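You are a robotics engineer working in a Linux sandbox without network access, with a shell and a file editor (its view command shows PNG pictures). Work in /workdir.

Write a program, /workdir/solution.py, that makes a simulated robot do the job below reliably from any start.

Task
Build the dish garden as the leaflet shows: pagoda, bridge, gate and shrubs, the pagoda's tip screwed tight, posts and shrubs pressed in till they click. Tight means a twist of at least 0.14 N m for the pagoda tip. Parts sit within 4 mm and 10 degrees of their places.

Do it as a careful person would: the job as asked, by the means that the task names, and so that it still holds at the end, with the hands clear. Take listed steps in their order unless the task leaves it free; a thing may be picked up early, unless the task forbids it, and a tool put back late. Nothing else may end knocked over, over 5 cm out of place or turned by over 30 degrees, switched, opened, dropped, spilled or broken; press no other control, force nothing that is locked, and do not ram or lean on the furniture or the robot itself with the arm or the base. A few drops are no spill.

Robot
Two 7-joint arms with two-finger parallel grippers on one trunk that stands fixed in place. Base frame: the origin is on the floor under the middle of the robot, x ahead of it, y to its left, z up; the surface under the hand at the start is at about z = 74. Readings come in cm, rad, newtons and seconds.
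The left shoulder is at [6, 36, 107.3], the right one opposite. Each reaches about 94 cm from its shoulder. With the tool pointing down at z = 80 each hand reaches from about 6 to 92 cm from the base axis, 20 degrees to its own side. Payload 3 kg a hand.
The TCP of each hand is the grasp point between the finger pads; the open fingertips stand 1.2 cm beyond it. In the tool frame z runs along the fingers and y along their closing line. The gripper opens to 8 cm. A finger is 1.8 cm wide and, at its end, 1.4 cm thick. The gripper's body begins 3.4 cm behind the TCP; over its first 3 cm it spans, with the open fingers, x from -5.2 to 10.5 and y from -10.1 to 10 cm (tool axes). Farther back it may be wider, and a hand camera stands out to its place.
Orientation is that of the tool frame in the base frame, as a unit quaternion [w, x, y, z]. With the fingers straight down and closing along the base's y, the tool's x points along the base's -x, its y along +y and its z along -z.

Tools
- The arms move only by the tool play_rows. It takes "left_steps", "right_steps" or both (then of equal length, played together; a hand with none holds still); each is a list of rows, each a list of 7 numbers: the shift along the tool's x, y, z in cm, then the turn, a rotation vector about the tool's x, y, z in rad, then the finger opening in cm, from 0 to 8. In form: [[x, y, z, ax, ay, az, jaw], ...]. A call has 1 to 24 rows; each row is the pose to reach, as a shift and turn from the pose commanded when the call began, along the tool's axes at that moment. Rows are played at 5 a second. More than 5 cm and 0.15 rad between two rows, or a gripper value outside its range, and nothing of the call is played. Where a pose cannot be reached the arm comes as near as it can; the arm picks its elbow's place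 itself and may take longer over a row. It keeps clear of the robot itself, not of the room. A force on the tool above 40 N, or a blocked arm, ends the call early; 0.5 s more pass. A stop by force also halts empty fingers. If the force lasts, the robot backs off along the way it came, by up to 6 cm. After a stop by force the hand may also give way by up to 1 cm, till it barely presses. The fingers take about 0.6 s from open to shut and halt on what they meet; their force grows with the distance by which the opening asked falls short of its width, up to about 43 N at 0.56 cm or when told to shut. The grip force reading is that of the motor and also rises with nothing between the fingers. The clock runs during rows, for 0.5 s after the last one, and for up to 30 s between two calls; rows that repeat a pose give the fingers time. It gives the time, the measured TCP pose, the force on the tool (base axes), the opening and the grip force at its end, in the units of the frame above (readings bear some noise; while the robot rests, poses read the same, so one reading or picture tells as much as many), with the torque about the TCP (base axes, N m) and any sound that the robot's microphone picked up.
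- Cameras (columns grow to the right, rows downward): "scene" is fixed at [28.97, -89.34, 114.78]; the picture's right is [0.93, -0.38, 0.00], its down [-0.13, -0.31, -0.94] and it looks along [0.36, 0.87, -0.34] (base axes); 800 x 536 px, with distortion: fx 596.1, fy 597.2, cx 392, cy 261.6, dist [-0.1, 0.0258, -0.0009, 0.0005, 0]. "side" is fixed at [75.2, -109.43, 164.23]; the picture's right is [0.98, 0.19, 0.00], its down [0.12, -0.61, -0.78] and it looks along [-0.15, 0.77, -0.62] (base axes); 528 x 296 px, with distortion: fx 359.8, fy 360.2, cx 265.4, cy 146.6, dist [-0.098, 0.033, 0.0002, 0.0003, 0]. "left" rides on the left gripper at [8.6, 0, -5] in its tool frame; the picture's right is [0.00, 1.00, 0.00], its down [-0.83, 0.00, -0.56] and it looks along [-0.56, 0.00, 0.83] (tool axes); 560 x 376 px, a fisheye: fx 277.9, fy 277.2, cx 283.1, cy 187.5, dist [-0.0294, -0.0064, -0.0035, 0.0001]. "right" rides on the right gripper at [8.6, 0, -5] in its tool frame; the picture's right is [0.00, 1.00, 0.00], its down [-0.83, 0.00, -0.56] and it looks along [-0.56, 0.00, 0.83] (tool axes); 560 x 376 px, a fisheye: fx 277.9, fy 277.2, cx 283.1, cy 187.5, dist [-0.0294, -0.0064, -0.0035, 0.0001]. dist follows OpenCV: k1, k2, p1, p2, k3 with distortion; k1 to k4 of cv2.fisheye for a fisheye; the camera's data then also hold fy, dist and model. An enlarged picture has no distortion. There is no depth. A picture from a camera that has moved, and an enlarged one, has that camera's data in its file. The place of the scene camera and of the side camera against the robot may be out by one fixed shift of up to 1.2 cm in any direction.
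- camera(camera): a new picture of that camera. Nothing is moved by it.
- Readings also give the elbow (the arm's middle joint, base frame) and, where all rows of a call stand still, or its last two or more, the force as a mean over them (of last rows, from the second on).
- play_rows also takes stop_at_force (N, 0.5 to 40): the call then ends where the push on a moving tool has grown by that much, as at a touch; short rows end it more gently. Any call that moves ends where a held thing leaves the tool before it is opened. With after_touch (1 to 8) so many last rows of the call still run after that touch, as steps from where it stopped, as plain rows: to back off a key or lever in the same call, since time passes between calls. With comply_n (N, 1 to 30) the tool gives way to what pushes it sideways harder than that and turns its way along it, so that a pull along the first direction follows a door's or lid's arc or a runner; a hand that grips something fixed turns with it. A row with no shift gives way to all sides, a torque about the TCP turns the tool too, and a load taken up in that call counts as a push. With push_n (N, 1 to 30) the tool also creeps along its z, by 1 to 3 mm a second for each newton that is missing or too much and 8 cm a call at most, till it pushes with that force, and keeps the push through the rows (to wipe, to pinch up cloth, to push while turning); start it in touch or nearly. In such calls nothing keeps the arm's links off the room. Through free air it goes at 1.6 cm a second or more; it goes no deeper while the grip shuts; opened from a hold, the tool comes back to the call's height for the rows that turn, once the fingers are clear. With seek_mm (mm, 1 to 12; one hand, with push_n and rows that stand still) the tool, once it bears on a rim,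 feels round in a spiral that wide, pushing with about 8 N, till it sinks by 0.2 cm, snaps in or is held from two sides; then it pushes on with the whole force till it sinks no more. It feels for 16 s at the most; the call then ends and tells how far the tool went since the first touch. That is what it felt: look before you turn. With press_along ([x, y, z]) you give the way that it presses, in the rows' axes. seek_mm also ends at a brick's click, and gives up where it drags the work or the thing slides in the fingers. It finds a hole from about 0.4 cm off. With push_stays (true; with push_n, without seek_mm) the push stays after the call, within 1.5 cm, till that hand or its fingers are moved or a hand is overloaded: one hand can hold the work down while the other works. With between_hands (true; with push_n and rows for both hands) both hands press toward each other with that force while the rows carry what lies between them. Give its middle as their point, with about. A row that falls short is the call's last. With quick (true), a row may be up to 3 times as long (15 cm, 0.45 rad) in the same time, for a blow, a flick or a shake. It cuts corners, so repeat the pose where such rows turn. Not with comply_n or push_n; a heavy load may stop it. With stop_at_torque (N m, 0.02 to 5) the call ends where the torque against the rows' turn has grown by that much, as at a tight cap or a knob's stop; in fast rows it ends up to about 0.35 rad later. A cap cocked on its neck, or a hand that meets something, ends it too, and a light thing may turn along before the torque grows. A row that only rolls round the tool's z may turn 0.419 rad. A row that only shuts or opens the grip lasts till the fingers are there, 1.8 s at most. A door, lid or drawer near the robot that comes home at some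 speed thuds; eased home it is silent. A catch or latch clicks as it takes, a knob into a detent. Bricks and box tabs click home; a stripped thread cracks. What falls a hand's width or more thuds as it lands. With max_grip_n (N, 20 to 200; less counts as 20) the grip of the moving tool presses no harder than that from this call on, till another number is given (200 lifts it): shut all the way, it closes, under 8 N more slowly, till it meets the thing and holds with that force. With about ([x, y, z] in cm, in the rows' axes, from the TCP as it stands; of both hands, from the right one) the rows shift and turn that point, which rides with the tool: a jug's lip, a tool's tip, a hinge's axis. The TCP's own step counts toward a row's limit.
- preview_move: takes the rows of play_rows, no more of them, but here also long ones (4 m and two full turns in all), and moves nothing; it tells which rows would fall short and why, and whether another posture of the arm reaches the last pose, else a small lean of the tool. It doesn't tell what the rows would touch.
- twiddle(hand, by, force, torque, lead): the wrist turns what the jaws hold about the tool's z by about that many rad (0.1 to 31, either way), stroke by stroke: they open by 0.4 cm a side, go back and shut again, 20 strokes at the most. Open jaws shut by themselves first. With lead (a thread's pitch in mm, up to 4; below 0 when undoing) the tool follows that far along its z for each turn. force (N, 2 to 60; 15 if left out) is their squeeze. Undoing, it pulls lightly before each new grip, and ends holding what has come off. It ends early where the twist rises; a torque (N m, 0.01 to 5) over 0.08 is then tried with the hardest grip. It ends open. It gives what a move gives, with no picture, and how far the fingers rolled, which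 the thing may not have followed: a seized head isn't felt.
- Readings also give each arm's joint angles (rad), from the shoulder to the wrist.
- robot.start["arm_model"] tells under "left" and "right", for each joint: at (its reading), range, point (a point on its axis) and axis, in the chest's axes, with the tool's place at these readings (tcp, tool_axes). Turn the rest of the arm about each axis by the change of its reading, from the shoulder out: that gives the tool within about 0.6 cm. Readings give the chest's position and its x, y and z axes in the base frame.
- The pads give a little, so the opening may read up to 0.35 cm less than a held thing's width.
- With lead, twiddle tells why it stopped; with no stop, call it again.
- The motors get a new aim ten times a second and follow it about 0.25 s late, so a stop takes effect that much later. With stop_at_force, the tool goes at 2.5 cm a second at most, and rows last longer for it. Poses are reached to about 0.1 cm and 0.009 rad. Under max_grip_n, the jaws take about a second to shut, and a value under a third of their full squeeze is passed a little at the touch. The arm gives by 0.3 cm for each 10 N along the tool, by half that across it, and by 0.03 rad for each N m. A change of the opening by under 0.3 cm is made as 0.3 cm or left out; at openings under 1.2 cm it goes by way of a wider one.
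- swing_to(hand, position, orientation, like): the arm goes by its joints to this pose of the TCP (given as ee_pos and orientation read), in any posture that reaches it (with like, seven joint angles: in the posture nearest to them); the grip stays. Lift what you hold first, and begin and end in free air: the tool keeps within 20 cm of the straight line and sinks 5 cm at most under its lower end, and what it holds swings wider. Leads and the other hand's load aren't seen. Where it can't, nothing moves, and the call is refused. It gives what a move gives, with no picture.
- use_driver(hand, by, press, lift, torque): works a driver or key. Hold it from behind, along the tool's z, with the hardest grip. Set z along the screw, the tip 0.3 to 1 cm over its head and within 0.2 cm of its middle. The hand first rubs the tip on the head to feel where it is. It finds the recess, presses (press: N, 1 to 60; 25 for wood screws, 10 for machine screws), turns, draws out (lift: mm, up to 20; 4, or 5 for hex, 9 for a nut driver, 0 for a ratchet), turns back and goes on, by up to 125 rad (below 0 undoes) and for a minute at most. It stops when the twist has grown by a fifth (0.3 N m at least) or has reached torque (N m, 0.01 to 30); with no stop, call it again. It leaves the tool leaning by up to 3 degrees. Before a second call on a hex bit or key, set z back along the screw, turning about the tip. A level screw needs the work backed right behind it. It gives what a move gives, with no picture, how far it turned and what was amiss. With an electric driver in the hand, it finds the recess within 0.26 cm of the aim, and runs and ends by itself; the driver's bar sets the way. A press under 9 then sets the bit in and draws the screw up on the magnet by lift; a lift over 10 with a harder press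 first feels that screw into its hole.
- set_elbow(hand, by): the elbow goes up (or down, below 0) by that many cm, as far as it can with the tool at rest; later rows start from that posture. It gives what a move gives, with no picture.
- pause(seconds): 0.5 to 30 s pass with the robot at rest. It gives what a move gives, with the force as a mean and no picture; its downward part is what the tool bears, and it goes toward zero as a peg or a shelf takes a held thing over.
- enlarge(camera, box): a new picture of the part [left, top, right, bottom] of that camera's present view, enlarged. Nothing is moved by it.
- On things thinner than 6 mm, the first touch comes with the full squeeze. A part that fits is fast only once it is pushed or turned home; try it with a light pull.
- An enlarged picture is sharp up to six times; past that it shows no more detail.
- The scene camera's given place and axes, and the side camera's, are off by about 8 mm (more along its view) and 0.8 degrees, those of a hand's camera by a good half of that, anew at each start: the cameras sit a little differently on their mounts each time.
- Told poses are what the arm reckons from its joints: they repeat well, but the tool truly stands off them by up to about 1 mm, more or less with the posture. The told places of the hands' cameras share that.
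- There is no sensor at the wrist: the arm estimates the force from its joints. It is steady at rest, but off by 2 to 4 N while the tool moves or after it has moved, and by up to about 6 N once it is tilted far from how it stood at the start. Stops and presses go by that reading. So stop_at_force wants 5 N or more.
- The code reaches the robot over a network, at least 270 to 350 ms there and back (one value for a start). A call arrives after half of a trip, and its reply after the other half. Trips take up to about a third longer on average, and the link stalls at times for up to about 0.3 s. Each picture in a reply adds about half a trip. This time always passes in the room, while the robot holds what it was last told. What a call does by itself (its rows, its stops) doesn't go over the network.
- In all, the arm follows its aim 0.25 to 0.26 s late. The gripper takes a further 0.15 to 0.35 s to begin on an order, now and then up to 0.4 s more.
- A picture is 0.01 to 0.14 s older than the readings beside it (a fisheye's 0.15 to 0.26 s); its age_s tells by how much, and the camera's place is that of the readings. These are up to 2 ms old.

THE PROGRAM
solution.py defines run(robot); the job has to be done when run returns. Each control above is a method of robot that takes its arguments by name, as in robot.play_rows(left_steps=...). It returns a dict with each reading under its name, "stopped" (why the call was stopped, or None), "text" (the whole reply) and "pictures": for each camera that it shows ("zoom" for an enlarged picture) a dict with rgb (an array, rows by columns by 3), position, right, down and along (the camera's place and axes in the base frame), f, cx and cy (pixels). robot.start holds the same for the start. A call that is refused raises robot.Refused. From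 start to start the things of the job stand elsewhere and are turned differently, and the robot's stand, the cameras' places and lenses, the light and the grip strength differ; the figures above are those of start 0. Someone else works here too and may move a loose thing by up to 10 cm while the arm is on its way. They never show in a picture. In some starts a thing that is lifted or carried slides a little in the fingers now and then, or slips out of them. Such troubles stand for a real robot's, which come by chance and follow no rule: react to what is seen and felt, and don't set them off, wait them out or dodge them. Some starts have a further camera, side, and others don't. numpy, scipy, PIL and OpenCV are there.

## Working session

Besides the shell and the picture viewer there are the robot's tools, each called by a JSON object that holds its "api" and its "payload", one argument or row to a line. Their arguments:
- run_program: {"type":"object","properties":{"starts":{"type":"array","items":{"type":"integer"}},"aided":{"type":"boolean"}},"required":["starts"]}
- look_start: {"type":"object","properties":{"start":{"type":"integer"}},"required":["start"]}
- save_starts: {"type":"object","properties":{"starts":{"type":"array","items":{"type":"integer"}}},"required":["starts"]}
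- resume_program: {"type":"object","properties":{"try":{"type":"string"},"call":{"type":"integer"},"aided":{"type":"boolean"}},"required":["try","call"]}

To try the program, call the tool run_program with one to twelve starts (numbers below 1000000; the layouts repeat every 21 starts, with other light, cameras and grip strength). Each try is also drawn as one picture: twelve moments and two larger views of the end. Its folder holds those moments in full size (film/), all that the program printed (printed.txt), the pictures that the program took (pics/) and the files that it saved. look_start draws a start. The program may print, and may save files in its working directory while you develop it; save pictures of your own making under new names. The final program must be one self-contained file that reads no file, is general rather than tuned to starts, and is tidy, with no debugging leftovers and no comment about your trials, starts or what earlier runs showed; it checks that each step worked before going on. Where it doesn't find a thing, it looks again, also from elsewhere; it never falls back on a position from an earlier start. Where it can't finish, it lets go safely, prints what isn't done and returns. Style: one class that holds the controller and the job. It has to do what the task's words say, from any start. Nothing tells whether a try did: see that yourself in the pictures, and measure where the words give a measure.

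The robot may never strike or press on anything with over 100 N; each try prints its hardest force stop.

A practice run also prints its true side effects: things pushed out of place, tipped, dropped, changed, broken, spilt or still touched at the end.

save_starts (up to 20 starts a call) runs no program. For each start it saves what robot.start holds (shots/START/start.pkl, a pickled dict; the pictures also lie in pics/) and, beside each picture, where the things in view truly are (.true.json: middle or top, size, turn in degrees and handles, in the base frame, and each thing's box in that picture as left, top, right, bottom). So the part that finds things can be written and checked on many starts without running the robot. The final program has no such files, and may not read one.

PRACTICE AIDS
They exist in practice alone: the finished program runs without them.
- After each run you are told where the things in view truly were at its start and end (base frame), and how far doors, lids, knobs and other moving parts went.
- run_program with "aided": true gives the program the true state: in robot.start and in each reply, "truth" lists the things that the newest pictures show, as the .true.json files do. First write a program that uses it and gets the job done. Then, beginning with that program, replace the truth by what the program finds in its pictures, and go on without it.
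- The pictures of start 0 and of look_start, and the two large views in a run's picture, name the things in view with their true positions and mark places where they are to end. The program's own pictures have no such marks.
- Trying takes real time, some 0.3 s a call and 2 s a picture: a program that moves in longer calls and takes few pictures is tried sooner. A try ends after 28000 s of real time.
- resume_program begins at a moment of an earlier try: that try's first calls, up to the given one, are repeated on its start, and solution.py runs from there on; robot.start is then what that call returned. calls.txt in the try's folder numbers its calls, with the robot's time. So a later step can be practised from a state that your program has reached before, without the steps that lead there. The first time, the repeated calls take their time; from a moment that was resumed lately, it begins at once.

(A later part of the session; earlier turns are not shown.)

{"api": "run_program", "payload": {
  "starts": [204,205,206,207,208,209,210,211,212,213,214,215],
  "aided": false
}}

```text
start 204: the program ran to its end; ended at 1563 s after 553 calls; force stops 0; side effects: none; picture: runs/057_start204/film.png
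truly, at the start (base frame, cm): garden dish middle [72.6, -5.4, 82.4], turned -94.0 degrees; pagoda plinth middle [76.0, -43.7, 75.7], turned -91.0 degrees; large roof middle [46.4, -31.4, 75.0], turned -153.0 degrees; large storey middle [54.3, -38.6, 74.9], turned -58.0 degrees; medium roof middle [78.0, -33.6, 74.9], turned 89.0 degrees; small storey middle [57.5, -44.1, 74.8], turned 68.0 degrees; small roof middle [86.0, -36.8, 74.8], turned 149.0 degrees; bridge railing middle [74.5, 28.0, 78.0], turned -90.0 degrees; bridge railing middle [74.5, 17.0, 78.0], turned -90.0 degrees; bridge deck middle [50.1, 10.6, 75.2], turned 168.0 degrees; gate lintel middle [55.0, 21.1, 74.7], turned -132.0 degrees; pagoda tip middle [65.7, -27.5, 75.1], turned 89.0 degrees; gate post middle [67.5, 26.5, 79.2], turned 90.0 degrees; gate post middle [67.5, 20.5, 79.2], turned 90.0 degrees; green shrub middle [92.9, 32.8, 75.9], turned 15.0 degrees; red shrub middle [59.3, 30.6, 75.9], turned 48.0 degrees
truly, at the end (base frame, cm): garden dish middle [72.6, -5.4, 82.4], turned -94.0 degrees; pagoda plinth middle [75.9, -14.1, 78.9], turned -94.0 degrees; large roof middle [75.9, -14.1, 81.6], turned 86.0 degrees; large storey middle [75.9, -14.1, 83.6], turned 176.0 degrees; medium roof middle [76.0, -14.2, 85.4], turned -94.0 degrees; small storey middle [75.9, -14.1, 87.2], turned 176.0 degrees; small roof middle [75.9, -14.1, 88.8], turned -94.0 degrees; bridge railing middle [67.4, -4.1, 80.2], turned -94.0 degrees; bridge railing middle [70.8, -4.3, 80.2], turned 86.0 degrees; bridge deck middle [69.1, -4.2, 78.4], turned 86.0 degrees; gate lintel middle [69.9, 4.8, 84.5], turned -94.0 degrees; pagoda tip middle [75.9, -14.2, 91.5], turned 107.0 degrees; gate post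 middle [66.7, 5.0, 80.5], turned -139.0 degrees; gate post middle [72.9, 4.6, 80.5], turned 100.0 degrees; green shrub middle [79.3, 4.1, 79.1], turned 71.0 degrees; red shrub middle [78.5, -3.8, 79.1], turned 68.0 degrees
Trying again: the place for the tip does not show where it was.
Trying again: the lintel is no longer where it was.
The dish garden is built.

start 205: the program ran to its end; ended at 1306 s after 519 calls; force stops 0; side effects: none; picture: runs/057_start205/film.png
truly, at the start (base frame, cm): garden dish middle [72.2, 7.8, 82.4], turned -87.0 degrees; pagoda plinth middle [67.8, -23.4, 75.7], turned -118.0 degrees; large roof middle [84.1, -24.0, 75.0], turned 179.0 degrees; large storey middle [54.0, -23.0, 74.9], turned -32.0 degrees; medium roof middle [59.5, -15.0, 74.9], turned -175.0 degrees; small storey middle [64.6, -38.7, 74.8], turned -155.0 degrees; small roof middle [67.3, -16.2, 74.8], turned -79.0 degrees; bridge railing middle [75.2, 45.3, 78.0], turned -90.0 degrees; bridge railing middle [75.3, 34.3, 78.0], turned -90.0 degrees; bridge deck middle [45.5, 7.6, 75.2], turned -104.0 degrees; gate lintel middle [50.1, 31.5, 74.7], turned -40.0 degrees; pagoda tip middle [79.7, -12.4, 75.1], turned 120.0 degrees; gate post middle [68.3, 43.8, 79.2], turned 90.0 degrees; gate post middle [68.3, 37.8, 79.2], turned 90.0 degrees; green shrub middle [94.6, 33.5, 75.9], turned 26.0 degrees; red shrub middle [58.9, 53.3, 75.9], turned -150.0 degrees
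truly, at the end (base frame, cm): garden dish middle [72.2, 7.8, 82.4], turned -87.0 degrees; pagoda plinth middle [76.7, -0.4, 78.9], turned -177.0 degrees; large roof middle [76.6, -0.4, 81.6], turned -177.0 degrees; large storey middle [76.6, -0.4, 83.6], turned -87.0 degrees; medium roof middle [76.7, -0.5, 85.4], turned -177.0 degrees; small storey middle [76.6, -0.5, 87.2], turned 93.0 degrees; small roof middle [76.6, -0.4, 88.8], turned 3.0 degrees; bridge railing middle [66.9, 8.4, 80.2], turned -87.0 degrees; bridge railing middle [70.4, 8.6, 80.2], turned 93.0 degrees; bridge deck middle [68.7, 8.6, 78.4], turned -87.0 degrees; gate lintel middle [68.3, 17.5, 84.5], turned -87.0 degrees; pagoda tip middle [76.6, -0.5, 91.5], turned -62.0 degrees; gate post middle [65.1, 17.5, 80.5], turned 48.0 degrees; gate post middle [71.3, 17.8, 80.5], turned 91.0 degrees; green shrub middle [67.2, -3.3, 79.1], turned 124.0 degrees; red shrub middle [77.9, 10.1, 79.1], turned -13.0 degrees
Trying again: the tip was not caught.
The dish garden is built.

start 206: the program ran to its end; ended at 1426 s after 552 calls; force stops 0; side effects: none; picture: runs/057_start206/film.png
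truly, at the start (base frame, cm): garden dish middle [70.7, -12.0, 82.4], turned -91.0 degrees; pagoda plinth middle [71.0, -36.5, 75.7], turned 32.0 degrees; large roof middle [75.1, -47.9, 75.0], turned 31.0 degrees; large storey middle [61.2, -44.6, 74.9], turned 27.0 degrees; medium roof middle [44.9, -22.1, 74.9], turned -166.0 degrees; small storey middle [57.9, -52.3, 74.8], turned -16.0 degrees; small roof middle [62.1, -31.5, 74.8], turned -5.0 degrees; bridge railing middle [70.9, 24.4, 78.0], turned -83.0 degrees; bridge railing middle [72.2, 13.5, 78.0], turned -83.0 degrees; bridge deck middle [50.8, 12.8, 75.2], turned 100.0 degrees; gate lintel middle [51.8, -10.0, 74.7], turned -38.0 degrees; pagoda tip middle [88.6, -36.1, 75.1], turned -106.0 degrees; gate post middle [64.1, 22.1, 79.2], turned 97.0 degrees; gate post middle [64.8, 16.1, 79.2], turned 97.0 degrees; green shrub middle [91.1, 32.3, 75.9], turned -27.0 degrees; red shrub middle [45.9, 26.1, 75.9], turned 97.0 degrees
truly, at the end (base frame, cm): garden dish middle [70.7, -12.1, 82.4], turned -91.0 degrees; pagoda plinth middle [74.6, -20.6, 78.9], turned 179.0 degrees; large roof middle [74.6, -20.6, 81.6], turned 0.0 degrees; large storey middle [74.6, -20.6, 83.6], turned 90.0 degrees; medium roof middle [74.6, -20.6, 85.4], turned -90.0 degrees; small storey middle [74.6, -20.6, 87.2], turned 90.0 degrees; small roof middle [74.6, -20.6, 88.8], turned -90.0 degrees; bridge railing middle [69.0, -11.1, 80.2], turned -90.0 degrees; bridge railing middle [65.6, -11.1, 80.2], turned 90.0 degrees; bridge deck middle [67.2, -11.1, 78.4], turned 89.0 degrees; gate lintel middle [67.3, -2.0, 84.5], turned 89.0 degrees; pagoda tip middle [74.6, -20.6, 91.5], turned 100.0 degrees; gate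 post middle [64.2, -2.0, 80.5], turned 89.0 degrees; gate post middle [70.4, -2.0, 80.5], turned 132.0 degrees; green shrub middle [65.1, -22.8, 79.1], turned 90.0 degrees; red shrub middle [76.5, -10.1, 79.1], turned 0.0 degrees
Trying again: the railing was not caught.
Trying again: the railing slipped out of the fingers.
Trying again: the post does not show clearly in the fingers.
Trying again: the post may not lie as it was put down.
The dish garden is built.

start 207: the program ran to its end; ended at 1381 s after 538 calls; force stops 0; side effects: none; picture: runs/057_start207/film.png
truly, at the start (base frame, cm): garden dish middle [71.4, 4.0, 82.4], turned -88.0 degrees; pagoda plinth middle [74.6, -43.5, 75.7], turned -97.0 degrees; large roof middle [83.7, -28.0, 75.0], turned 173.0 degrees; large storey middle [62.0, -15.8, 74.9], turned -101.0 degrees; medium roof middle [69.8, -30.7, 74.9], turned -11.0 degrees; small storey middle [44.5, -13.6, 74.8], turned -23.0 degrees; small roof middle [61.5, -23.2, 74.8], turned 155.0 degrees; bridge railing middle [74.5, 38.0, 78.0], turned -90.0 degrees; bridge railing middle [74.5, 27.0, 78.0], turned -90.0 degrees; bridge deck middle [52.5, 1.9, 75.2], turned 180.0 degrees; gate lintel middle [89.5, 32.0, 74.7], turned -163.0 degrees; pagoda tip middle [75.9, -20.7, 75.1], turned -30.0 degrees; gate post middle [67.5, 36.5, 79.2], turned 90.0 degrees; gate post middle [67.5, 30.5, 79.2], turned 90.0 degrees; green shrub middle [91.6, 44.1, 75.9], turned -12.0 degrees; red shrub middle [55.4, 44.0, 75.9], turned -64.0 degrees
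truly, at the end (base frame, cm): garden dish middle [71.4, 4.0, 82.4], turned -88.0 degrees; pagoda plinth middle [75.7, -4.3, 78.9], turned 92.0 degrees; large roof middle [75.7, -4.3, 81.6], turned -178.0 degrees; large storey middle [75.7, -4.3, 83.6], turned 92.0 degrees; medium roof middle [75.7, -4.4, 85.4], turned -178.0 degrees; small storey middle [75.8, -4.4, 87.2], turned -178.0 degrees; small roof middle [75.7, -4.3, 88.8], turned 1.0 degrees; bridge railing middle [66.2, 4.9, 80.2], turned -87.0 degrees; bridge railing middle [69.6, 5.0, 80.2], turned 92.0 degrees; bridge deck middle [67.9, 4.9, 78.4], turned -88.0 degrees; gate lintel middle [67.6, 13.9, 84.5], turned 92.0 degrees; pagoda tip middle [75.7, -4.3, 91.5], turned 101.0 degrees; gate post middle [64.5, 13.8, 80.5], turned -132.0 degrees; gate post middle [70.7, 14.0, 80.5], turned 151.0 degrees; green shrub middle [66.3, -7.0, 79.1], turned 107.0 degrees; red shrub middle [77.2, 6.2, 79.1], turned -12.0 degrees
Trying again: the large storey slipped out of the fingers.
Trying again: the large storey slipped out of the fingers.
Trying again: the red shrub slipped out of the fingers.
The dish garden is built.

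start 208: the program ran to its end; ended at 1303 s after 526 calls; force stops 0; side effects: none; picture: runs/057_start208/film.png
truly, at the start (base frame, cm): garden dish middle [72.0, 0.5, 82.4], turned -91.0 degrees; pagoda plinth middle [75.8, -33.5, 75.7], turned 165.0 degrees; large roof middle [79.0, -43.5, 75.0], turned -38.0 degrees; large storey middle [45.2, -11.0, 74.9], turned 104.0 degrees; medium roof middle [72.0, -25.0, 74.9], turned 85.0 degrees; small storey middle [70.4, -18.8, 74.8], turned 109.0 degrees; small roof middle [65.8, -38.2, 74.8], turned 25.0 degrees; bridge railing middle [74.5, 38.0, 78.0], turned -90.0 degrees; bridge railing middle [74.5, 27.0, 78.0], turned -90.0 degrees; bridge deck middle [50.3, 0.0, 75.2], turned 152.0 degrees; gate lintel middle [49.4, 14.0, 74.7], turned 158.0 degrees; pagoda tip middle [59.4, -20.3, 75.1], turned -35.0 degrees; gate post middle [67.5, 36.5, 79.2], turned 90.0 degrees; gate post middle [67.5, 30.5, 79.2], turned 90.0 degrees; green shrub middle [91.2, 46.3, 75.9], turned 2.0 degrees; red shrub middle [70.2, 19.2, 75.9], turned -112.0 degrees
truly, at the end (base frame, cm): garden dish middle [72.0, 0.4, 82.4], turned -91.0 degrees; pagoda plinth middle [75.8, -8.2, 78.9], turned -1.0 degrees; large roof middle [75.8, -8.2, 81.6], turned -1.0 degrees; large storey middle [75.8, -8.1, 83.6], turned -91.0 degrees; medium roof middle [75.8, -8.2, 85.4], turned 89.0 degrees; small storey middle [75.8, -8.1, 87.2], turned 89.0 degrees; small roof middle [75.8, -8.1, 88.8], turned 178.0 degrees; bridge railing middle [66.9, 1.5, 80.2], turned -91.0 degrees; bridge railing middle [70.3, 1.5, 80.2], turned 89.0 degrees; bridge deck middle [68.6, 1.5, 78.4], turned 89.0 degrees;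 gate lintel middle [68.7, 10.6, 84.5], turned -91.0 degrees; pagoda tip middle [75.8, -8.2, 91.5], turned 109.0 degrees; gate post middle [71.9, 10.4, 80.5], turned -45.0 degrees; gate post middle [65.7, 10.6, 80.5], turned -46.0 degrees; green shrub middle [66.3, -10.2, 79.1], turned 105.0 degrees; red shrub middle [77.9, 2.3, 79.1], turned -16.0 degrees
Trying again: the red shrub needs another grip.
The dish garden is built.

start 209: the program ran to its end; ended at 1345 s after 511 calls; force stops 0; side effects: none; picture: runs/057_start209/film.png
truly, at the start (base frame, cm): garden dish middle [71.6, 2.7, 82.4], turned -89.0 degrees; pagoda plinth middle [71.6, -27.2, 75.7], turned 100.0 degrees; large roof middle [48.9, -27.9, 75.0], turned -113.0 degrees; large storey middle [54.1, -20.3, 74.9], turned -113.0 degrees; medium roof middle [49.1, -11.1, 74.9], turned -126.0 degrees; small storey middle [92.0, -36.0, 74.8], turned -38.0 degrees; small roof middle [79.3, -35.6, 74.8], turned 74.0 degrees; bridge railing middle [64.3, 41.4, 78.0], turned -93.0 degrees; bridge railing middle [63.7, 30.5, 78.0], turned -93.0 degrees; bridge deck middle [50.6, 2.3, 75.2], turned -102.0 degrees; gate lintel middle [41.3, 7.2, 74.7], turned -42.0 degrees; pagoda tip middle [57.1, -7.9, 75.1], turned 110.0 degrees; gate post middle [57.2, 40.3, 79.2], turned 87.0 degrees; gate post middle [56.9, 34.3, 79.2], turned 87.0 degrees; green shrub middle [78.8, 38.8, 75.9], turned -76.0 degrees; red shrub middle [90.0, 31.0, 75.9], turned 0.0 degrees
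truly, at the end (base frame, cm): garden dish middle [71.6, 2.7, 82.4], turned -90.0 degrees; pagoda plinth middle [75.6, -5.8, 78.9], turned 90.0 degrees; large roof middle [75.6, -5.8, 81.6], turned 90.0 degrees; large storey middle [75.6, -5.7, 83.6], turned 90.0 degrees; medium roof middle [75.6, -5.8, 85.4], turned 90.0 degrees; small storey middle [75.6, -5.8, 87.2], turned 0.0 degrees; small roof middle [75.6, -5.8, 88.8], turned -90.0 degrees; bridge railing middle [66.4, 3.6, 80.2], turned -89.0 degrees; bridge railing middle [69.8, 3.7, 80.2], turned 91.0 degrees; bridge deck middle [68.0, 3.6, 78.4], turned -89.0 degrees; gate lintel middle [68.0, 12.6, 84.5], turned -89.0 degrees; pagoda tip middle [75.6, -5.8, 91.5], turned 110.0 degrees; gate post middle [71.1, 12.7, 80.5], turned 60.0 degrees; gate post middle [64.9, 12.6, 80.5], turned -136.0 degrees; green shrub middle [77.5, 12.7, 79.1], turned 16.0 degrees; red shrub middle [77.4, 4.7, 79.1], turned -15.0 degrees
Trying again: the large roof is no longer where it was.
The dish garden is built.

start 210: the program ran to its end; ended at 1845 s after 643 calls; force stops 0; side effects: none; picture: runs/057_start210/film.png
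truly, at the start (base frame, cm): garden dish middle [68.6, -2.3, 82.4], turned -91.0 degrees; pagoda plinth middle [64.4, -32.6, 75.7], turned 146.0 degrees; large roof middle [90.1, -35.1, 75.0], turned 176.0 degrees; large storey middle [75.7, -33.7, 74.9], turned -83.0 degrees; medium roof middle [45.0, -28.3, 74.9], turned -12.0 degrees; small storey middle [40.7, -6.8, 74.8], turned -167.0 degrees; small roof middle [69.0, -45.3, 74.8], turned -165.0 degrees; bridge railing middle [67.4, 39.1, 78.0], turned -97.0 degrees; bridge railing middle [66.0, 28.2, 78.0], turned -97.0 degrees; bridge deck middle [47.7, -20.8, 75.2], turned 177.0 degrees; gate lintel middle [49.7, -0.1, 74.7], turned 164.0 degrees; pagoda tip middle [72.2, -23.3, 75.1], turned 1.0 degrees; gate post middle [60.3, 38.5, 79.2], turned 83.0 degrees; gate post middle [59.5, 32.5, 79.2], turned 83.0 degrees; green shrub middle [90.1, 25.0, 75.9], turned 106.0 degrees; red shrub middle [56.6, 41.1, 76.3], turned -148.0 degrees
truly, at the end (base frame, cm): garden dish middle [68.6, -2.4, 82.4], turned -91.0 degrees; pagoda plinth middle [72.4, -10.9, 78.9], turned -91.0 degrees; large roof middle [72.4, -10.9, 81.6], turned 89.0 degrees; large storey middle [72.4, -10.9, 83.6], turned 89.0 degrees; medium roof middle [72.5, -10.9, 85.4], turned 89.0 degrees; small storey middle [72.4, -10.9, 87.2], turned -91.0 degrees; small roof middle [72.4, -10.9, 88.8], turned 178.0 degrees; bridge railing middle [63.3, -1.3, 80.2], turned -91.0 degrees; bridge railing middle [66.7, -1.3, 80.2], turned 89.0 degrees; bridge deck middle [65.0, -1.2, 78.4], turned -91.0 degrees; gate lintel middle [49.7, -0.1, 74.7], turned 164.0 degrees; pagoda tip middle [72.4, -10.9, 91.5], turned -63.0 degrees; gate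 post middle [60.3, 38.5, 79.2], turned 83.0 degrees; gate post middle [59.6, 32.5, 79.2], turned 83.0 degrees; green shrub middle [96.9, 22.4, 75.9], turned 108.0 degrees; red shrub middle [74.4, -0.5, 79.1], turned -31.0 degrees
Trying again: the green shrub is no longer where it was.
Trying again: the green shrub can't be reached.
Trying again: the green shrub can't be reached.
Trying again: the green shrub can't be reached.
Trying again: the green shrub can't be reached.
Trying again: the green shrub can't be reached.
Trying again: the green shrub can't be reached.
Trying again: the green shrub can't be reached.
Trying again: the green shrub can't be reached.
Trying again: the green shrub can't be reached.
Trying again: the green shrub can't be reached.
Trying again: the green shrub can't be reached.
Trying again: the green shrub can't be reached.
Trying again: the green shrub can't be reached.
Trying again: the green shrub can't be reached.
Trying again: the green shrub can't be reached.
Trying again: the green shrub can't be reached.
Trying again: the green shrub can't be reached.
Trying again: the green shrub can't be reached.
Trying again: the green shrub can't be reached.
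Trying again: the green shrub can't be reached.
Trying again: the green shrub can't be reached.
Trying again: the green shrub can't be reached.
Trying again: the green shrub can't be reached.
Trying again: the green shrub can't be reached.
Trying again: the green shrub can't be reached.
Trying again: the green shrub can't be reached.
Trying again: the green shrub can't be reached.
Trying again: the green shrub can't be reached.
Trying again: the green shrub can't be reached.
Not done: green shrub, post, post, lintel

start 211: the program ran to its end; ended at 1249 s after 489 calls; force stops 0; side effects: none; picture: runs/057_start211/film.png
truly, at the start (base frame, cm): garden dish middle [69.0, -2.8, 82.4], turned -89.0 degrees; pagoda plinth middle [78.0, -35.0, 75.7], turned -6.0 degrees; large roof middle [68.3, -28.0, 75.0], turned 139.0 degrees; large storey middle [77.9, -43.6, 74.9], turned 61.0 degrees; medium roof middle [60.0, -53.1, 74.9], turned -151.0 degrees; small storey middle [65.4, -41.1, 74.8], turned 113.0 degrees; small roof middle [82.7, -54.6, 74.8], turned 101.0 degrees; bridge railing middle [74.5, 33.0, 78.0], turned -90.0 degrees; bridge railing middle [74.5, 22.0, 78.0], turned -90.0 degrees; bridge deck middle [47.0, -22.8, 75.2], turned -139.0 degrees; gate lintel middle [49.0, 4.8, 74.7], turned -50.0 degrees; pagoda tip middle [44.2, -4.3, 75.1], turned 42.0 degrees; gate post middle [67.5, 31.5, 79.2], turned 90.0 degrees; gate post middle [67.5, 25.5, 79.2], turned 90.0 degrees; green shrub middle [86.3, 45.5, 75.9], turned -161.0 degrees; red shrub middle [54.3, 20.5, 75.9], turned -49.0 degrees
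truly, at the end (base frame, cm): garden dish middle [69.0, -2.8, 82.4], turned -89.0 degrees; pagoda plinth middle [73.1, -11.3, 78.9], turned -179.0 degrees; large roof middle [73.1, -11.2, 81.6], turned -89.0 degrees; large storey middle [73.0, -11.3, 83.6], turned -89.0 degrees; medium roof middle [73.1, -11.3, 85.4], turned 1.0 degrees; small storey middle [73.0, -11.3, 87.2], turned -179.0 degrees; small roof middle [73.1, -11.3, 88.8], turned -89.0 degrees; bridge railing middle [63.9, -1.9, 80.2], turned -89.0 degrees; bridge railing middle [67.3, -1.9, 80.2], turned 90.0 degrees; bridge deck middle [65.6, -1.9, 78.4], turned -89.0 degrees; gate lintel middle [65.4, 7.1, 84.5], turned -89.0 degrees; pagoda tip middle [73.1, -11.3, 91.5], turned -70.0 degrees; gate post middle [68.5, 7.2, 80.5], turned -28.0 degrees; gate post middle [62.3, 7.1, 80.5], turned 46.0 degrees; green shrub middle [74.9, 7.2, 79.1], turned 0.0 degrees; red shrub middle [74.8, -0.8, 79.1], turned -15.0 degrees
The dish garden is built.

start 212: the program ran to its end; ended at 1875 s after 648 calls; force stops 0; side effects: none; picture: runs/057_start212/film.png
truly, at the start (base frame, cm): garden dish middle [71.0, 2.0, 82.4], turned -90.0 degrees; pagoda plinth middle [76.1, -21.5, 75.7], turned -169.0 degrees; large roof middle [40.0, -13.3, 75.0], turned -158.0 degrees; large storey middle [56.2, -19.8, 74.9], turned -44.0 degrees; medium roof middle [51.1, -5.9, 74.9], turned -145.0 degrees; small storey middle [69.8, -30.4, 74.8], turned 38.0 degrees; small roof middle [87.6, -31.2, 74.8], turned -106.0 degrees; bridge railing middle [74.5, 38.0, 78.0], turned -90.0 degrees; bridge railing middle [74.5, 27.0, 78.0], turned -90.0 degrees; bridge deck middle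 [56.5, 32.8, 75.2], turned 74.0 degrees; gate lintel middle [51.5, 15.2, 74.7], turned -8.0 degrees; pagoda tip middle [65.7, -16.4, 75.1], turned -164.0 degrees; gate post middle [67.5, 36.5, 79.2], turned 90.0 degrees; gate post middle [67.5, 30.5, 79.2], turned 90.0 degrees; green shrub middle [66.6, 50.2, 75.9], turned -24.0 degrees; red shrub middle [89.5, 28.6, 75.9], turned 172.0 degrees
truly, at the end (base frame, cm): garden dish middle [71.0, 2.0, 82.4], turned -90.0 degrees; pagoda plinth middle [74.9, -6.6, 78.9], turned 180.0 degrees; large roof middle [74.9, -6.5, 81.6], turned 89.0 degrees; large storey middle [74.9, -6.5, 83.6], turned 180.0 degrees; medium roof middle [74.9, -6.5, 85.4], turned 0.0 degrees; small storey middle [74.9, -6.5, 87.2], turned 180.0 degrees; small roof middle [74.9, -6.6, 88.8], turned -90.0 degrees; bridge railing middle [65.8, 3.0, 80.2], turned -89.0 degrees; bridge railing middle [69.2, 2.9, 80.2], turned 91.0 degrees; bridge deck middle [67.5, 3.0, 78.4], turned -89.0 degrees; gate lintel middle [67.6, 12.0, 84.5], turned 90.0 degrees; pagoda tip middle [75.0, -6.5, 91.5], turned -124.0 degrees; gate post middle [70.6, 12.0, 80.5], turned -3.0 degrees; gate post middle [64.4, 12.0, 80.5], turned 119.0 degrees; green shrub middle [77.0, 12.0, 79.1], turned -35.0 degrees; red shrub middle [76.8, 4.0, 79.1], turned -15.0 degrees
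Trying again: the small storey slipped out of the fingers.
Trying again: the green shrub is no longer where it was.
Trying again: the green shrub is no longer where it was.
Trying again: the green shrub is no longer where it was.
Trying again: the green shrub is no longer where it was.
Trying again: the green shrub may not lie as it was put down.
Trying again: the green shrub slipped out of the fingers.
The dish garden is built.

start 213: the program ran to its end; ended at 1271 s after 507 calls; force stops 0; side effects: none; picture: runs/057_start213/film.png
truly, at the start (base frame, cm): garden dish middle [60.0, 1.0, 82.4], turned 178.0 degrees; pagoda plinth middle [91.5, -28.5, 75.7], turned -115.0 degrees; large roof middle [82.7, -40.3, 75.0], turned -90.0 degrees; large storey middle [64.4, -14.4, 74.9], turned 123.0 degrees; medium roof middle [73.6, -25.5, 74.9], turned -20.0 degrees; small storey middle [65.7, -26.9, 74.8], turned -104.0 degrees; small roof middle [52.0, -19.4, 74.8], turned -61.0 degrees; bridge railing middle [76.4, 41.1, 78.0], turned -68.0 degrees; bridge railing middle [80.4, 30.9, 78.0], turned -68.0 degrees; bridge deck middle [53.9, -31.0, 75.2], turned 88.0 degrees; gate lintel middle [51.4, 24.6, 74.7], turned -127.0 degrees; pagoda tip middle [73.7, -13.7, 75.1], turned -178.0 degrees; gate post middle [70.4, 37.1, 79.2], turned 112.0 degrees; gate post middle [72.6, 31.5, 79.2], turned 112.0 degrees; green shrub middle [53.1, 37.3, 75.9], turned -67.0 degrees; red shrub middle [71.8, 24.3, 76.3], turned -81.0 degrees
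truly, at the end (base frame, cm): garden dish middle [60.0, 1.0, 82.4], turned 178.0 degrees; pagoda plinth middle [51.4, -2.7, 78.9], turned -3.0 degrees; large roof middle [51.4, -2.6, 81.6], turned 177.0 degrees; large storey middle [51.4, -2.6, 83.6], turned 177.0 degrees; medium roof middle [51.4, -2.6, 85.4], turned -93.0 degrees; small storey middle [51.4, -2.6, 87.2], turned -93.0 degrees; small roof middle [51.4, -2.6, 88.8], turned -92.0 degrees; bridge railing middle [61.3, 6.1, 80.2], turned 178.0 degrees; bridge railing middle [61.1, 2.7, 80.2], turned -2.0 degrees; bridge deck middle [61.2, 4.4, 78.4], turned -2.0 degrees; gate lintel middle [70.1, 4.0, 84.5], turned 178.0 degrees; pagoda tip middle [51.3, -2.7, 91.5], turned 71.0 degrees; gate post middle [70.0, 0.9, 80.5], turned 134.0 degrees; gate post middle [70.3, 7.1, 80.5], turned 43.0 degrees; green shrub middle [69.7, -5.4, 79.1], turned -138.0 degrees; red shrub middle [61.8, -4.9, 79.1], turned -122.0 degrees
Trying again: the plinth slipped out of the fingers.
Trying again: the green shrub needs another grip.
Trying again: the green shrub slipped out of the fingers.
The dish garden is built.

start 214: the program ran to its end; ended at 1282 s after 478 calls; force stops 0; side effects: none; picture: runs/057_start214/film.png
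truly, at the start (base frame, cm): garden dish middle [68.5, 3.6, 82.4], turned -83.0 degrees; pagoda plinth middle [52.6, -37.5, 75.7], turned -32.0 degrees; large roof middle [78.6, -25.3, 75.0], turned 115.0 degrees; large storey middle [51.8, -23.1, 74.9], turned -42.0 degrees; medium roof middle [67.8, -29.5, 74.9], turned -96.0 degrees; small storey middle [57.6, -20.9, 74.8], turned 0.0 degrees; small roof middle [72.3, -37.7, 74.8], turned 148.0 degrees; bridge railing middle [71.9, 41.1, 78.0], turned -81.0 degrees; bridge railing middle [73.5, 30.2, 78.0], turned -81.0 degrees; bridge deck middle [49.3, -9.1, 75.2], turned -83.0 degrees; gate lintel middle [42.7, 3.5, 74.7], turned 3.0 degrees; pagoda tip middle [91.0, -26.9, 75.1], turned -90.0 degrees; gate post middle [65.2, 38.6, 79.2], turned 99.0 degrees; gate post middle [66.1, 32.6, 79.2], turned 99.0 degrees; green shrub middle [48.5, 23.2, 75.9], turned 165.0 degrees; red shrub middle [94.3, 29.2, 75.9], turned -16.0 degrees
truly, at the end (base frame, cm): garden dish middle [68.5, 3.6, 82.4], turned -83.0 degrees; pagoda plinth middle [73.6, -4.3, 78.9], turned -83.0 degrees; large roof middle [73.6, -4.3, 81.6], turned -83.0 degrees; large storey middle [73.6, -4.3, 83.6], turned -83.0 degrees; medium roof middle [73.6, -4.3, 85.4], turned -173.0 degrees; small storey middle [73.5, -4.3, 87.2], turned 97.0 degrees; small roof middle [73.6, -4.3, 88.8], turned 7.0 degrees; bridge railing middle [63.3, 4.0, 80.2], turned -83.0 degrees; bridge railing middle [66.8, 4.4, 80.2], turned 97.0 degrees; bridge deck middle [65.0, 4.2, 78.4], turned -83.0 degrees; gate lintel middle [63.9, 13.1, 84.5], turned 97.0 degrees; pagoda tip middle [73.6, -4.3, 91.5], turned -71.0 degrees; gate post middle [60.8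, 12.7, 80.5], turned -22.0 degrees; gate post middle [66.9, 13.5, 80.5], turned 111.0 degrees; green shrub middle [73.3, 14.3, 79.1], turned -38.0 degrees; red shrub middle [74.1, 6.3, 79.1], turned -38.0 degrees
The dish garden is built.

start 215: the program ran to its end; ended at 1255 s after 502 calls; force stops 0; side effects: none; picture: runs/057_start215/film.png
truly, at the start (base frame, cm): garden dish middle [71.7, -9.9, 82.4], turned -88.0 degrees; pagoda plinth middle [51.3, -28.9, 75.7], turned 89.0 degrees; large roof middle [79.5, -59.2, 75.0], turned -92.0 degrees; large storey middle [91.0, -40.2, 74.9], turned -10.0 degrees; medium roof middle [72.2, -37.9, 74.9], turned -107.0 degrees; small storey middle [49.2, -44.0, 74.8], turned -23.0 degrees; small roof middle [70.0, -51.3, 74.8], turned 34.0 degrees; bridge railing middle [74.5, 28.0, 78.0], turned -90.0 degrees; bridge railing middle [74.5, 17.0, 78.0], turned -90.0 degrees; bridge deck middle [52.0, -16.6, 75.2], turned 66.0 degrees; gate lintel middle [47.7, 15.6, 74.7], turned -91.0 degrees; pagoda tip middle [48.2, 3.2, 75.1], turned 4.0 degrees; gate post middle [67.5, 26.5, 79.2], turned 90.0 degrees; gate post middle [67.5, 20.5, 79.2], turned 90.0 degrees; green shrub middle [71.9, 42.9, 75.9], turned -91.0 degrees; red shrub middle [81.0, 39.0, 75.9], turned 60.0 degrees
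truly, at the end (base frame, cm): garden dish middle [71.7, -9.9, 82.4], turned -88.0 degrees; pagoda plinth middle [75.9, -18.3, 78.9], turned -178.0 degrees; large roof middle [75.9, -18.2, 81.6], turned -88.0 degrees; large storey middle [75.9, -18.2, 83.6], turned -178.0 degrees; medium roof middle [75.9, -18.3, 85.4], turned 91.0 degrees; small storey middle [76.0, -18.2, 87.2], turned 91.0 degrees; small roof middle [76.0, -18.2, 88.8], turned 91.0 degrees; bridge railing middle [69.9, -9.1, 80.2], turned -88.0 degrees; bridge railing middle [66.6, -9.2, 80.2], turned -88.0 degrees; bridge deck middle [68.2, -9.1, 78.4], turned 92.0 degrees; gate lintel middle [67.8, 0.0, 84.5], turned -88.0 degrees; pagoda tip middle [75.9, -18.3, 91.5], turned -125.0 degrees; gate post middle [64.8, -0.1, 80.5], turned -164.0 degrees; gate post middle [71.0, 0.1, 80.5], turned 47.0 degrees; green shrub middle [77.4, 0.3, 79.1], turned 17.0 degrees; red shrub middle [77.4, -7.7, 79.1], turned 1.0 degrees
Trying again: the plinth is no longer where it was.
Trying again: the green shrub needs another grip.
The dish garden is built.
```

View /workdir/runs/057_start210/film.png

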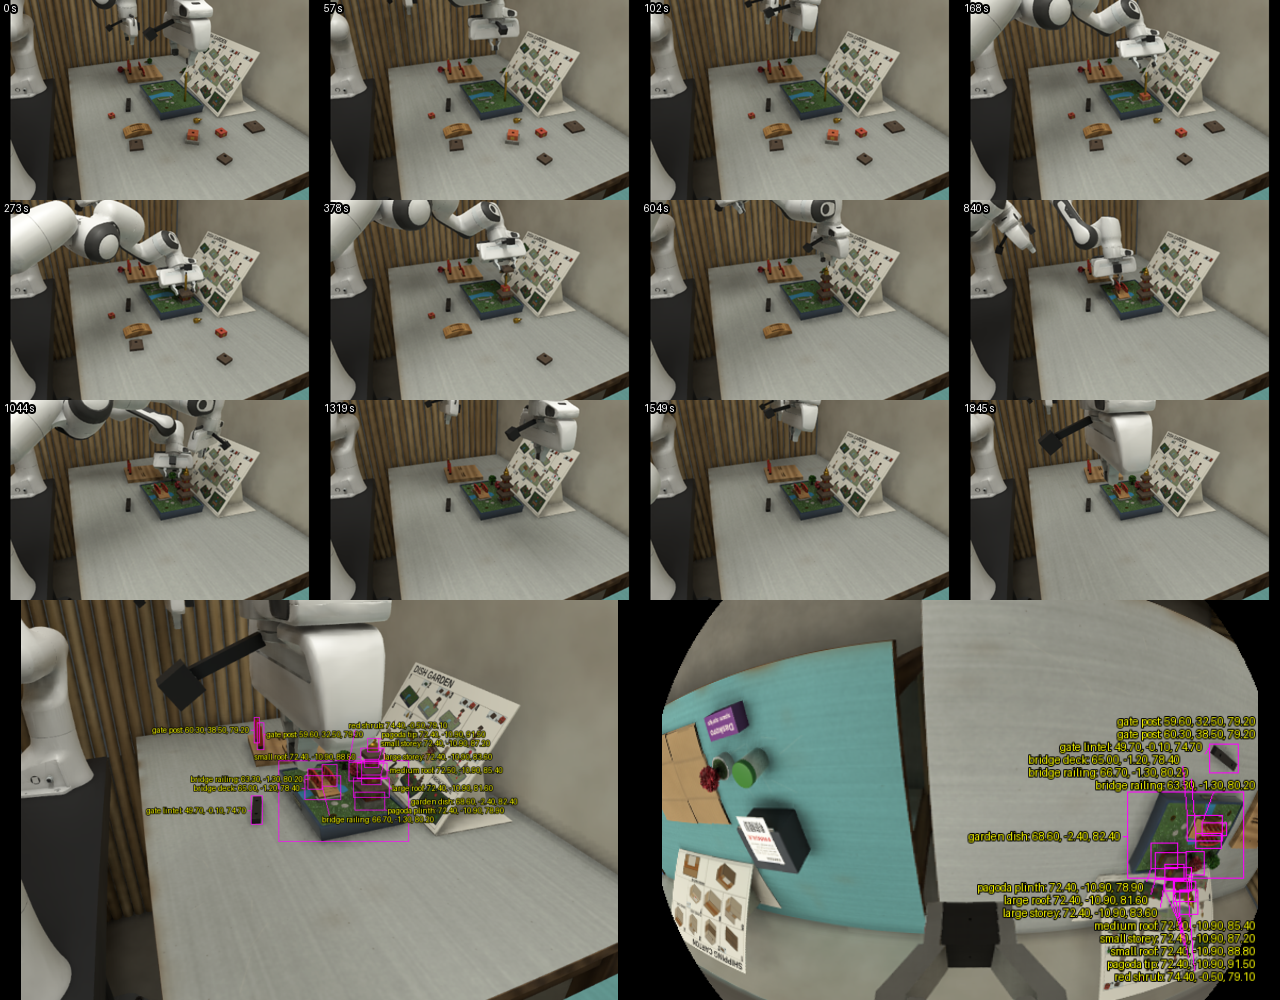

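```bash
cd /workdir; mkdir -p old/c13; cp p[0-9]_*.py old/c13/; cp solution.py old/c13/solution_final_057.py; cat p4_arm.py; sed -n 25,103p p1_geometry.py
```

```text
# ------------------------------------------------------------------------------------- arms

def make_arm(data, chest):
    points, axes = carry(chest, data["point"]), unit(data["axis"]) @ chest[:3, :3].T
    tool = chest @ frame(data["tcp"], data["tool_axes"])
    cross = np.array([np.cross(np.eye(3), a) for a in axes])
    low, high = np.array(data["range"]).T
    return SimpleNamespace(points=points, axes=axes, cross=cross, tool=tool, at=np.array(data["at"]),
                           low=low, high=high, shoulder=points[0], sign=np.sign(axes[0, 2]))


def forward(arm, joints):
    """For rows of joint angles: the tool's poses, the joints' axes and a point on each axis."""
    R, p = np.tile(np.eye(3), (len(joints), 1, 1)), np.zeros((len(joints), 3))
    axes, points = [], []
    for k, change in enumerate((joints - arm.at).T[:, :, None, None]):
        axes.append(R @ arm.axes[k])
        points.append(R @ arm.points[k] + p)
        R = R @ (np.eye(3) + np.sin(change) * arm.cross[k] + (1 - np.cos(change)) * (arm.cross[k] @ arm.cross[k]))
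        p = points[-1] - R @ arm.points[k]
    T = np.tile(np.eye(4), (len(joints), 1, 1))
    T[:, :3, :3], T[:, :3, 3] = R @ arm.tool[:3, :3], R @ arm.tool[:3, 3] + p
    return T, np.stack(axes, 1), np.stack(points, 1)


def solve(arm, targets, joints, rounds, rest=None):
    """Damped least squares from the given joints. Returns them and how far each pose is missed (cm)."""
    for count in range(rounds + 1):
        T, axes, points = forward(arm, joints)
        error = np.c_[(targets[:, :3, 3] - T[:, :3, 3]) / 100,
                      Rotation.from_matrix(targets[:, :3, :3] @ T[:, :3, :3].transpose(0, 2, 1)).as_rotvec()]
        if count == rounds:
            return joints, np.linalg.norm(error * np.repeat([100, 30], 3), axis=1)
        pull = 0 * joints if rest is None or count > rounds - 6 else 0.3 * (rest - joints) * [0, 0, 1, 0, 0.5, 0, 0]
        Jt = np.concatenate([np.cross(axes, T[:, None, :3, 3] - points) / 100, axes], 2)
        J = Jt.transpose(0, 2, 1)
        error = error - (J @ pull[..., None])[..., 0]
        step = pull + (Jt @ np.linalg.solve(J @ Jt + 2e-4 * np.eye(6), error[..., None]))[..., 0]
        step /= np.maximum(1, np.abs(step).max(1, keepdims=True) / 0.35)
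        joints = np.clip(joints + step, arm.low, arm.high)
        joints[:, 3] = np.maximum(joints[:, 3], 0.5)


def within_reach(arm, poses):
    """A quick test for many tool poses: whether the wrist comes near enough to the shoulder."""
    to_wrist = poses[:, :3, 3] - 21.0 * poses[:, :3, 2] - arm.shoulder
    along = (to_wrist * poses[:, :3, 2]).sum(1)
    return np.hypot(along, np.linalg.norm(np.cross(to_wrist, poses[:, :3, 2]), axis=1) - 8.8) < 71.85


def bearing(arm, point):
    return np.degrees(np.arctan2(point[1] - arm.shoulder[1], point[0] - arm.shoulder[0]))


def lean_and_spin(arm, T):
    """A tool pose as a lean away from straight down and a spin that lies within the wrist's range."""
    lean = swing(-Z, T[:3, 2])
    middle = bearing(arm, T[:3, 3]) + 45 * arm.sign
    return rotvec_of(lean), middle + (yaw_of(inv(lean) @ T @ inv(DOWN)) - middle + 180) % 360 - 180


def awkwardness(arm, joints, miss):
    """A cost for each posture; inf where it misses its pose or comes near a joint's end."""
    room = np.minimum(joints - arm.low, arm.high - joints)[:, [0, 1, 2, 4, 5, 6]].min(1)
    cost = (2 * np.maximum(0, 0.45 - joints[:, 5]) * (1 + 4 * np.abs(joints[:, 4])) + 0.5 * joints[:, 4] ** 2
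            + 2 * np.maximum(0, 0.85 - joints[:, 3]) + 4 * np.maximum(0, 0.35 - room) + 0.5 * joints[:, 2] ** 4)
    return np.where((miss < 0.1) & (room > 0.06) & (np.abs(joints[:, 4]) < 1.9), cost, np.inf)


def natural(arm, targets):
    """The elbow-up posture for each tool pose, and its awkwardness."""
    targets = np.array(targets)
    heading = np.radians([bearing(arm, T[:3, 3]) for T in targets])
    spin = np.radians([lean_and_spin(arm, T)[1] for T in targets])
    rest = np.tile([0, 0.5, 0, 1.8, 0, 0.9, 0], (len(targets), 1))
    rest[:, 0], rest[:, 6] = arm.sign * heading, arm.sign * (heading - spin)
    joints, miss = solve(arm, targets, np.clip(rest, arm.low, arm.high), 22, rest)
    return joints, awkwardness(arm, joints, miss)


def follow(arm, joints, path):
    """The postures that the arm takes along a path of rows, and their awkwardness."""
    postures, misses = [np.array([joints])], []
    for T in path:
        posture, miss = solve(arm, T[None], postures[-1], 3)
        postures.append(posture)
        misses.append(miss)
    postures = np.concatenate(postures[1:])
    return postures, awkwardness(arm, postures, np.concatenate(misses))


def line(start, end, step=4.0):
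    count = int(np.ceil(max(gap(start, end) / step, twist(start, end) / 7, 1e-6)))
    return [blend(start, end, (k + 1) / count) for k in range(count)]


def route(arm, start, end, ease=1.0):
    """Poses from start to end, with the wrist spinning the way round that its range allows.

    With ease under 1 the tool is upright midway, and leans only over that share of the way at each end.
    """
    (lean_a, spin_a), (lean_b, spin_b) = lean_and_spin(arm, start), lean_and_spin(arm, end)
    if twist(start, end) < 25:
        spin_b = spin_a + (spin_b - spin_a + 180) % 360 - 180
    leaning = np.linalg.norm(lean_b - lean_a) if ease == 1 else max(map(np.linalg.norm, (lean_a, lean_b))) / ease
    count = int(np.ceil(max(gap(start, end) / 4, (leaning + abs(np.radians(spin_b - spin_a))) / 0.13, 1e-6)))
    return [pose(start[:3, 3] + (end[:3, 3] - start[:3, 3]) * s,
                 lean_a * max(0, 1 - s / ease) + lean_b * max(0, 1 - (1 - s) / ease))
            @ turn(Z, spin_a + (spin_b - spin_a) * s) @ DOWN for s in np.arange(1, count + 1) / count]


def tool_at(point, spin=0.0, tilt=0.0):
    """A tool pose; with tilt above zero the fingers lean away from the camera, which comes down."""
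    return flat(*point, spin) @ turn(Y, -tilt) @ DOWN


# -------------------------------------------------------------------------------- clearance
# A box is a pose, three half sizes and a margin that is added all round.

def box(width, depth, low, high, x=0.0, y=0.0, margin=0.0):
    return shift(x, y, (low + high) / 2), np.array([width, depth, high - low]) / 2, margin


def boxes_at(T, boxes):
    return [(T @ B, half, margin) for B, half, margin in boxes]


def box_top(B, half, margin):
    return B[2, 3] + np.abs(B[2, :3]) @ half + margin


def box_solid(B, half, margin=0.0):
    return place_solid(B, np.c_[np.r_[np.eye(3), -np.eye(3)], np.tile(half + margin, 2)])


def finger_boxes(jaw):
    return [part for side in (-1, 1) for part in (
        box(1.3, 1.25, -1.4, 0.85, y=side * (jaw / 2 + 0.72), margin=0.25),
        box(1.6, 2.2, -3.5, -1.8, y=side * (jaw / 2 + 1.3), margin=0.25))]


def body_boxes():
    """The palm, its motor box, the camera on its stalk, and the wrist."""
    camera = shift(9.1, 0, -8.0) @ turn(Y, 45)
    return [box(3.6, 19.3, -6.0, -3.9, margin=0.5), box(5.2, 19.1, -11.5, -6.2, margin=0.7),
            box(2.2, 6.0, -9.2, -5.3, x=-4.1, margin=0.3), *boxes_at(camera, [box(3.1, 3.1, -1.55, 1.55, margin=0.2)]),
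            box(5.0, 1.0, -11.0, -9.6, x=5.0, margin=0.4), box(5.0, 3.0, -15.0, -12.0, x=5.0, margin=1.5),
            box(0.0, 0.0, -25.0, -14.0, margin=5.0)]


FOREARM = [box(0.0, 7.0, 0.0, 0.0, y=3.5, margin=5.4), box(0.0, 4.0, -21.0, 0.0, y=6.0, margin=5.0),
           box(0.0, 0.0, -34.0, -21.0, margin=5.8)]


def forearm_poses(arm, joints):
    _, axes, points = forward(arm, joints)
    along, across = arm.sign * axes[:, 4], arm.sign * axes[:, 5]
    T = np.tile(np.eye(4), (len(joints), 1, 1))
    T[:, :3] = np.stack([np.cross(across, along), across, along, points[:, 4]], 2)
    return T


def clearance(poses, boxes, obstacles, far=3.0):
    """For each pose, the smallest gap (up to far) between the boxes that ride on it and the obstacles."""
    own, half, margin = (np.array(v) for v in zip(*boxes))
    other, other_half, other_margin = (np.array(v) for v in zip(*obstacles))
    own = np.asarray(poses)[:, None] @ own
    centres = np.einsum("mij,nkmi->nkmj", other[:, :3, :3], own[:, :, None, :3, 3] - other[:, :3, 3])
    distance = np.linalg.norm(np.maximum(np.abs(centres) - other_half, 0), axis=3)
    n, k, m = np.nonzero(distance < (np.linalg.norm(half, axis=1) + margin + far)[:, None] + other_margin)
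    turned = own[n, k, :3, :3].transpose(0, 2, 1) @ other[m, :3, :3]
    crossed = np.cross(turned[:, :, None], np.eye(3)).reshape(-1, 9, 3)
    nearest = centres[n, k, m] - np.clip(centres[n, k, m], -other_half[m], other_half[m])
    axes = unit(np.concatenate([np.tile(np.eye(3), (len(n), 1, 1)), turned, crossed, nearest[:, None]], 1))
    gaps = (np.abs(axes @ centres[n, k, m, :, None]) - np.abs(axes) @ other_half[m, :, None]
            - np.abs(axes @ turned.transpose(0, 2, 1)) @ half[k, :, None]).max((1, 2), initial=-far)
    out = np.full(len(own), float(far))
    np.minimum.at(out, n, gaps - margin[k] - other_margin[m])
    return out


# ------------------------------------------------------------------------------------ poses

def pose(position=(0, 0, 0), rotvec=(0, 0, 0)):
    T = np.eye(4)
    T[:3, :3] = cv2.Rodrigues(np.asarray(rotvec, float))[0]
    T[:3, 3] = position
    return T


def frame(origin, axes):
    return pose(origin, Rotation.from_matrix(np.array(axes, float).T).as_rotvec())


def shift(x=0.0, y=0.0, z=0.0):
    return pose((x, y, z))


def turn(axis, degrees):
    return pose(rotvec=np.asarray(axis, float) * np.radians(degrees))


def flat(x, y, z, yaw):
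    return pose((x, y, z), Z * np.radians(yaw))


def moved(T, by):
    """The pose T shifted along the axes of its parent frame."""
    return pose(by) @ T


def inv(T):
    out = np.eye(4)
    out[:3, :3] = T[:3, :3].T
    out[:3, 3] = -T[:3, :3].T @ T[:3, 3]
    return out


def carry(T, points):
    return np.asarray(points, float) @ T[:3, :3].T + T[:3, 3]


def rotvec_of(T):
    return Rotation.from_matrix(T[:3, :3]).as_rotvec()


def yaw_of(T):
    return np.degrees(np.arctan2(T[1, 0], T[0, 0]))


def unit(v):
    v = np.asarray(v, float)
    return v / (np.linalg.norm(v, axis=-1, keepdims=True) + 1e-12)


def angle(a, b):
    return np.degrees(np.arccos(np.clip(unit(a) @ unit(b), -1, 1)))


def swing(a, b):
    """The smallest rotation that takes direction a to direction b."""
    return turn(unit(np.cross(a, b)), angle(a, b))


def gap(A, B):
    return np.linalg.norm(A[:3, 3] - B[:3, 3])


def twist(A, B):
    return np.degrees(np.linalg.norm(rotvec_of(inv(A) @ B)))


def blend(A, B, share):
    return pose((B[:3, 3] - A[:3, 3]) * share) @ A @ pose(rotvec=rotvec_of(inv(A) @ B) * share)


DOWN = turn(Y, 180)
LEAFLET_FACE = shift(z=0.35) @ turn(X, 60.1)
```

{"api": "save_starts", "payload": {
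  "starts": [210]
}}

```text
shots/210: start.pkl, pics/000_scene.true.json, pics/000_right.true.json, pics/000_left.true.json, pics/000_side.true.json
```

```bash
cd /workdir; wc -l runs/057_start210/calls.txt; sed -n '375,440p' runs/057_start210/calls.txt | cut -c1-110; cat x_drop.py
```

```text
643 runs/057_start210/calls.txt
375 1011.3 s enlarge
376 1021.4 s play_rows
377 1021.7 s enlarge
378 1023.3 s play_rows
379 1027.1 s play_rows
380 1029.6 s play_rows
381 1031.3 s play_rows
382 1031.7 s enlarge
383 1038.4 s play_rows
384 1039.8 s play_rows
385 1040.3 s enlarge
386 1040.8 s enlarge
387 1043.9 s play_rows
388 1045.3 s play_rows
389 1049.9 s play_rows
390 1051.9 s play_rows
391 1056.4 s play_rows
392 1060.9 s play_rows
393 1065.3 s play_rows
394 1069.9 s play_rows
395 1071.7 s play_rows
396 1073.3 s play_rows
397 1073.7 s enlarge
398 1074.2 s enlarge
399 1088.8 s play_rows
400 1090.1 s play_rows
401 1090.5 s enlarge
402 1098.1 s play_rows
403 1098.5 s camera
404 1105.5 s play_rows
405 1107.4 s play_rows
406 1107.8 s camera
407 1111.0 s play_rows
408 1111.5 s camera
409 1114.8 s play_rows
410 1115.1 s camera
411 1118.5 s play_rows
412 1118.9 s camera
413 1122.2 s play_rows
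414 1122.6 s camera
415 1126.3 s play_rows
416 1126.8 s camera
417 1127.4 s enlarge
418 1142.7 s play_rows
419 1143.1 s camera
420 1146.2 s play_rows
421 1146.6 s camera
422 1149.8 s play_rows
423 1150.2 s camera
424 1153.3 s play_rows
425 1153.8 s camera
426 1167.9 s play_rows
427 1168.3 s camera
428 1171.6 s play_rows
429 1171.9 s camera
430 1175.0 s play_rows
431 1175.4 s camera
432 1178.5 s play_rows
433 1178.9 s camera
434 1192.5 s play_rows
435 1192.9 s camera
436 1196.0 s play_rows
437 1196.5 s camera
438 1199.5 s play_rows
439 1199.9 s camera
440 1203.1 s play_rows
class Dropper(Logged):
    """Drops each listed part once, somewhere on its way to the seat."""
    todo=None
    def seat(self,hand,step,P):
        if self.todo is None:
            self.rng=np.random.default_rng(int(abs(self.robot.start['left_ee_pos'][0])*1000)+SEED)
            self.todo=[s for s in self.steps if self.rng.random()<CHANCE.get(s.name,.3)]
        if any(s is step for s in self.todo):
            self.todo=[s for s in self.todo if s is not step]
            above=moved(P,Z*(step.entry+1.5));path=self.way(hand,above,line(above,P))
            if path:
                self.play(hand,path[:int(len(path)*self.rng.uniform(0,.97)**1.5)])
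                print('  DROP #%d'%self.n,step.name,centre(hand.load.kind,hand.load.T));hand.jaw=min(8,hand.width+1.5)
                self.set_jaw(hand,hand.jaw);self.set_jaw(hand,0.0);self.play(hand,[hand.T]*8)
        super().seat(hand,step,P)
SEED=3;CHANCE={'railing':.7,'post':.4,'lintel':.6,'deck':.5,'plinth':.5,'tip':.4}
```

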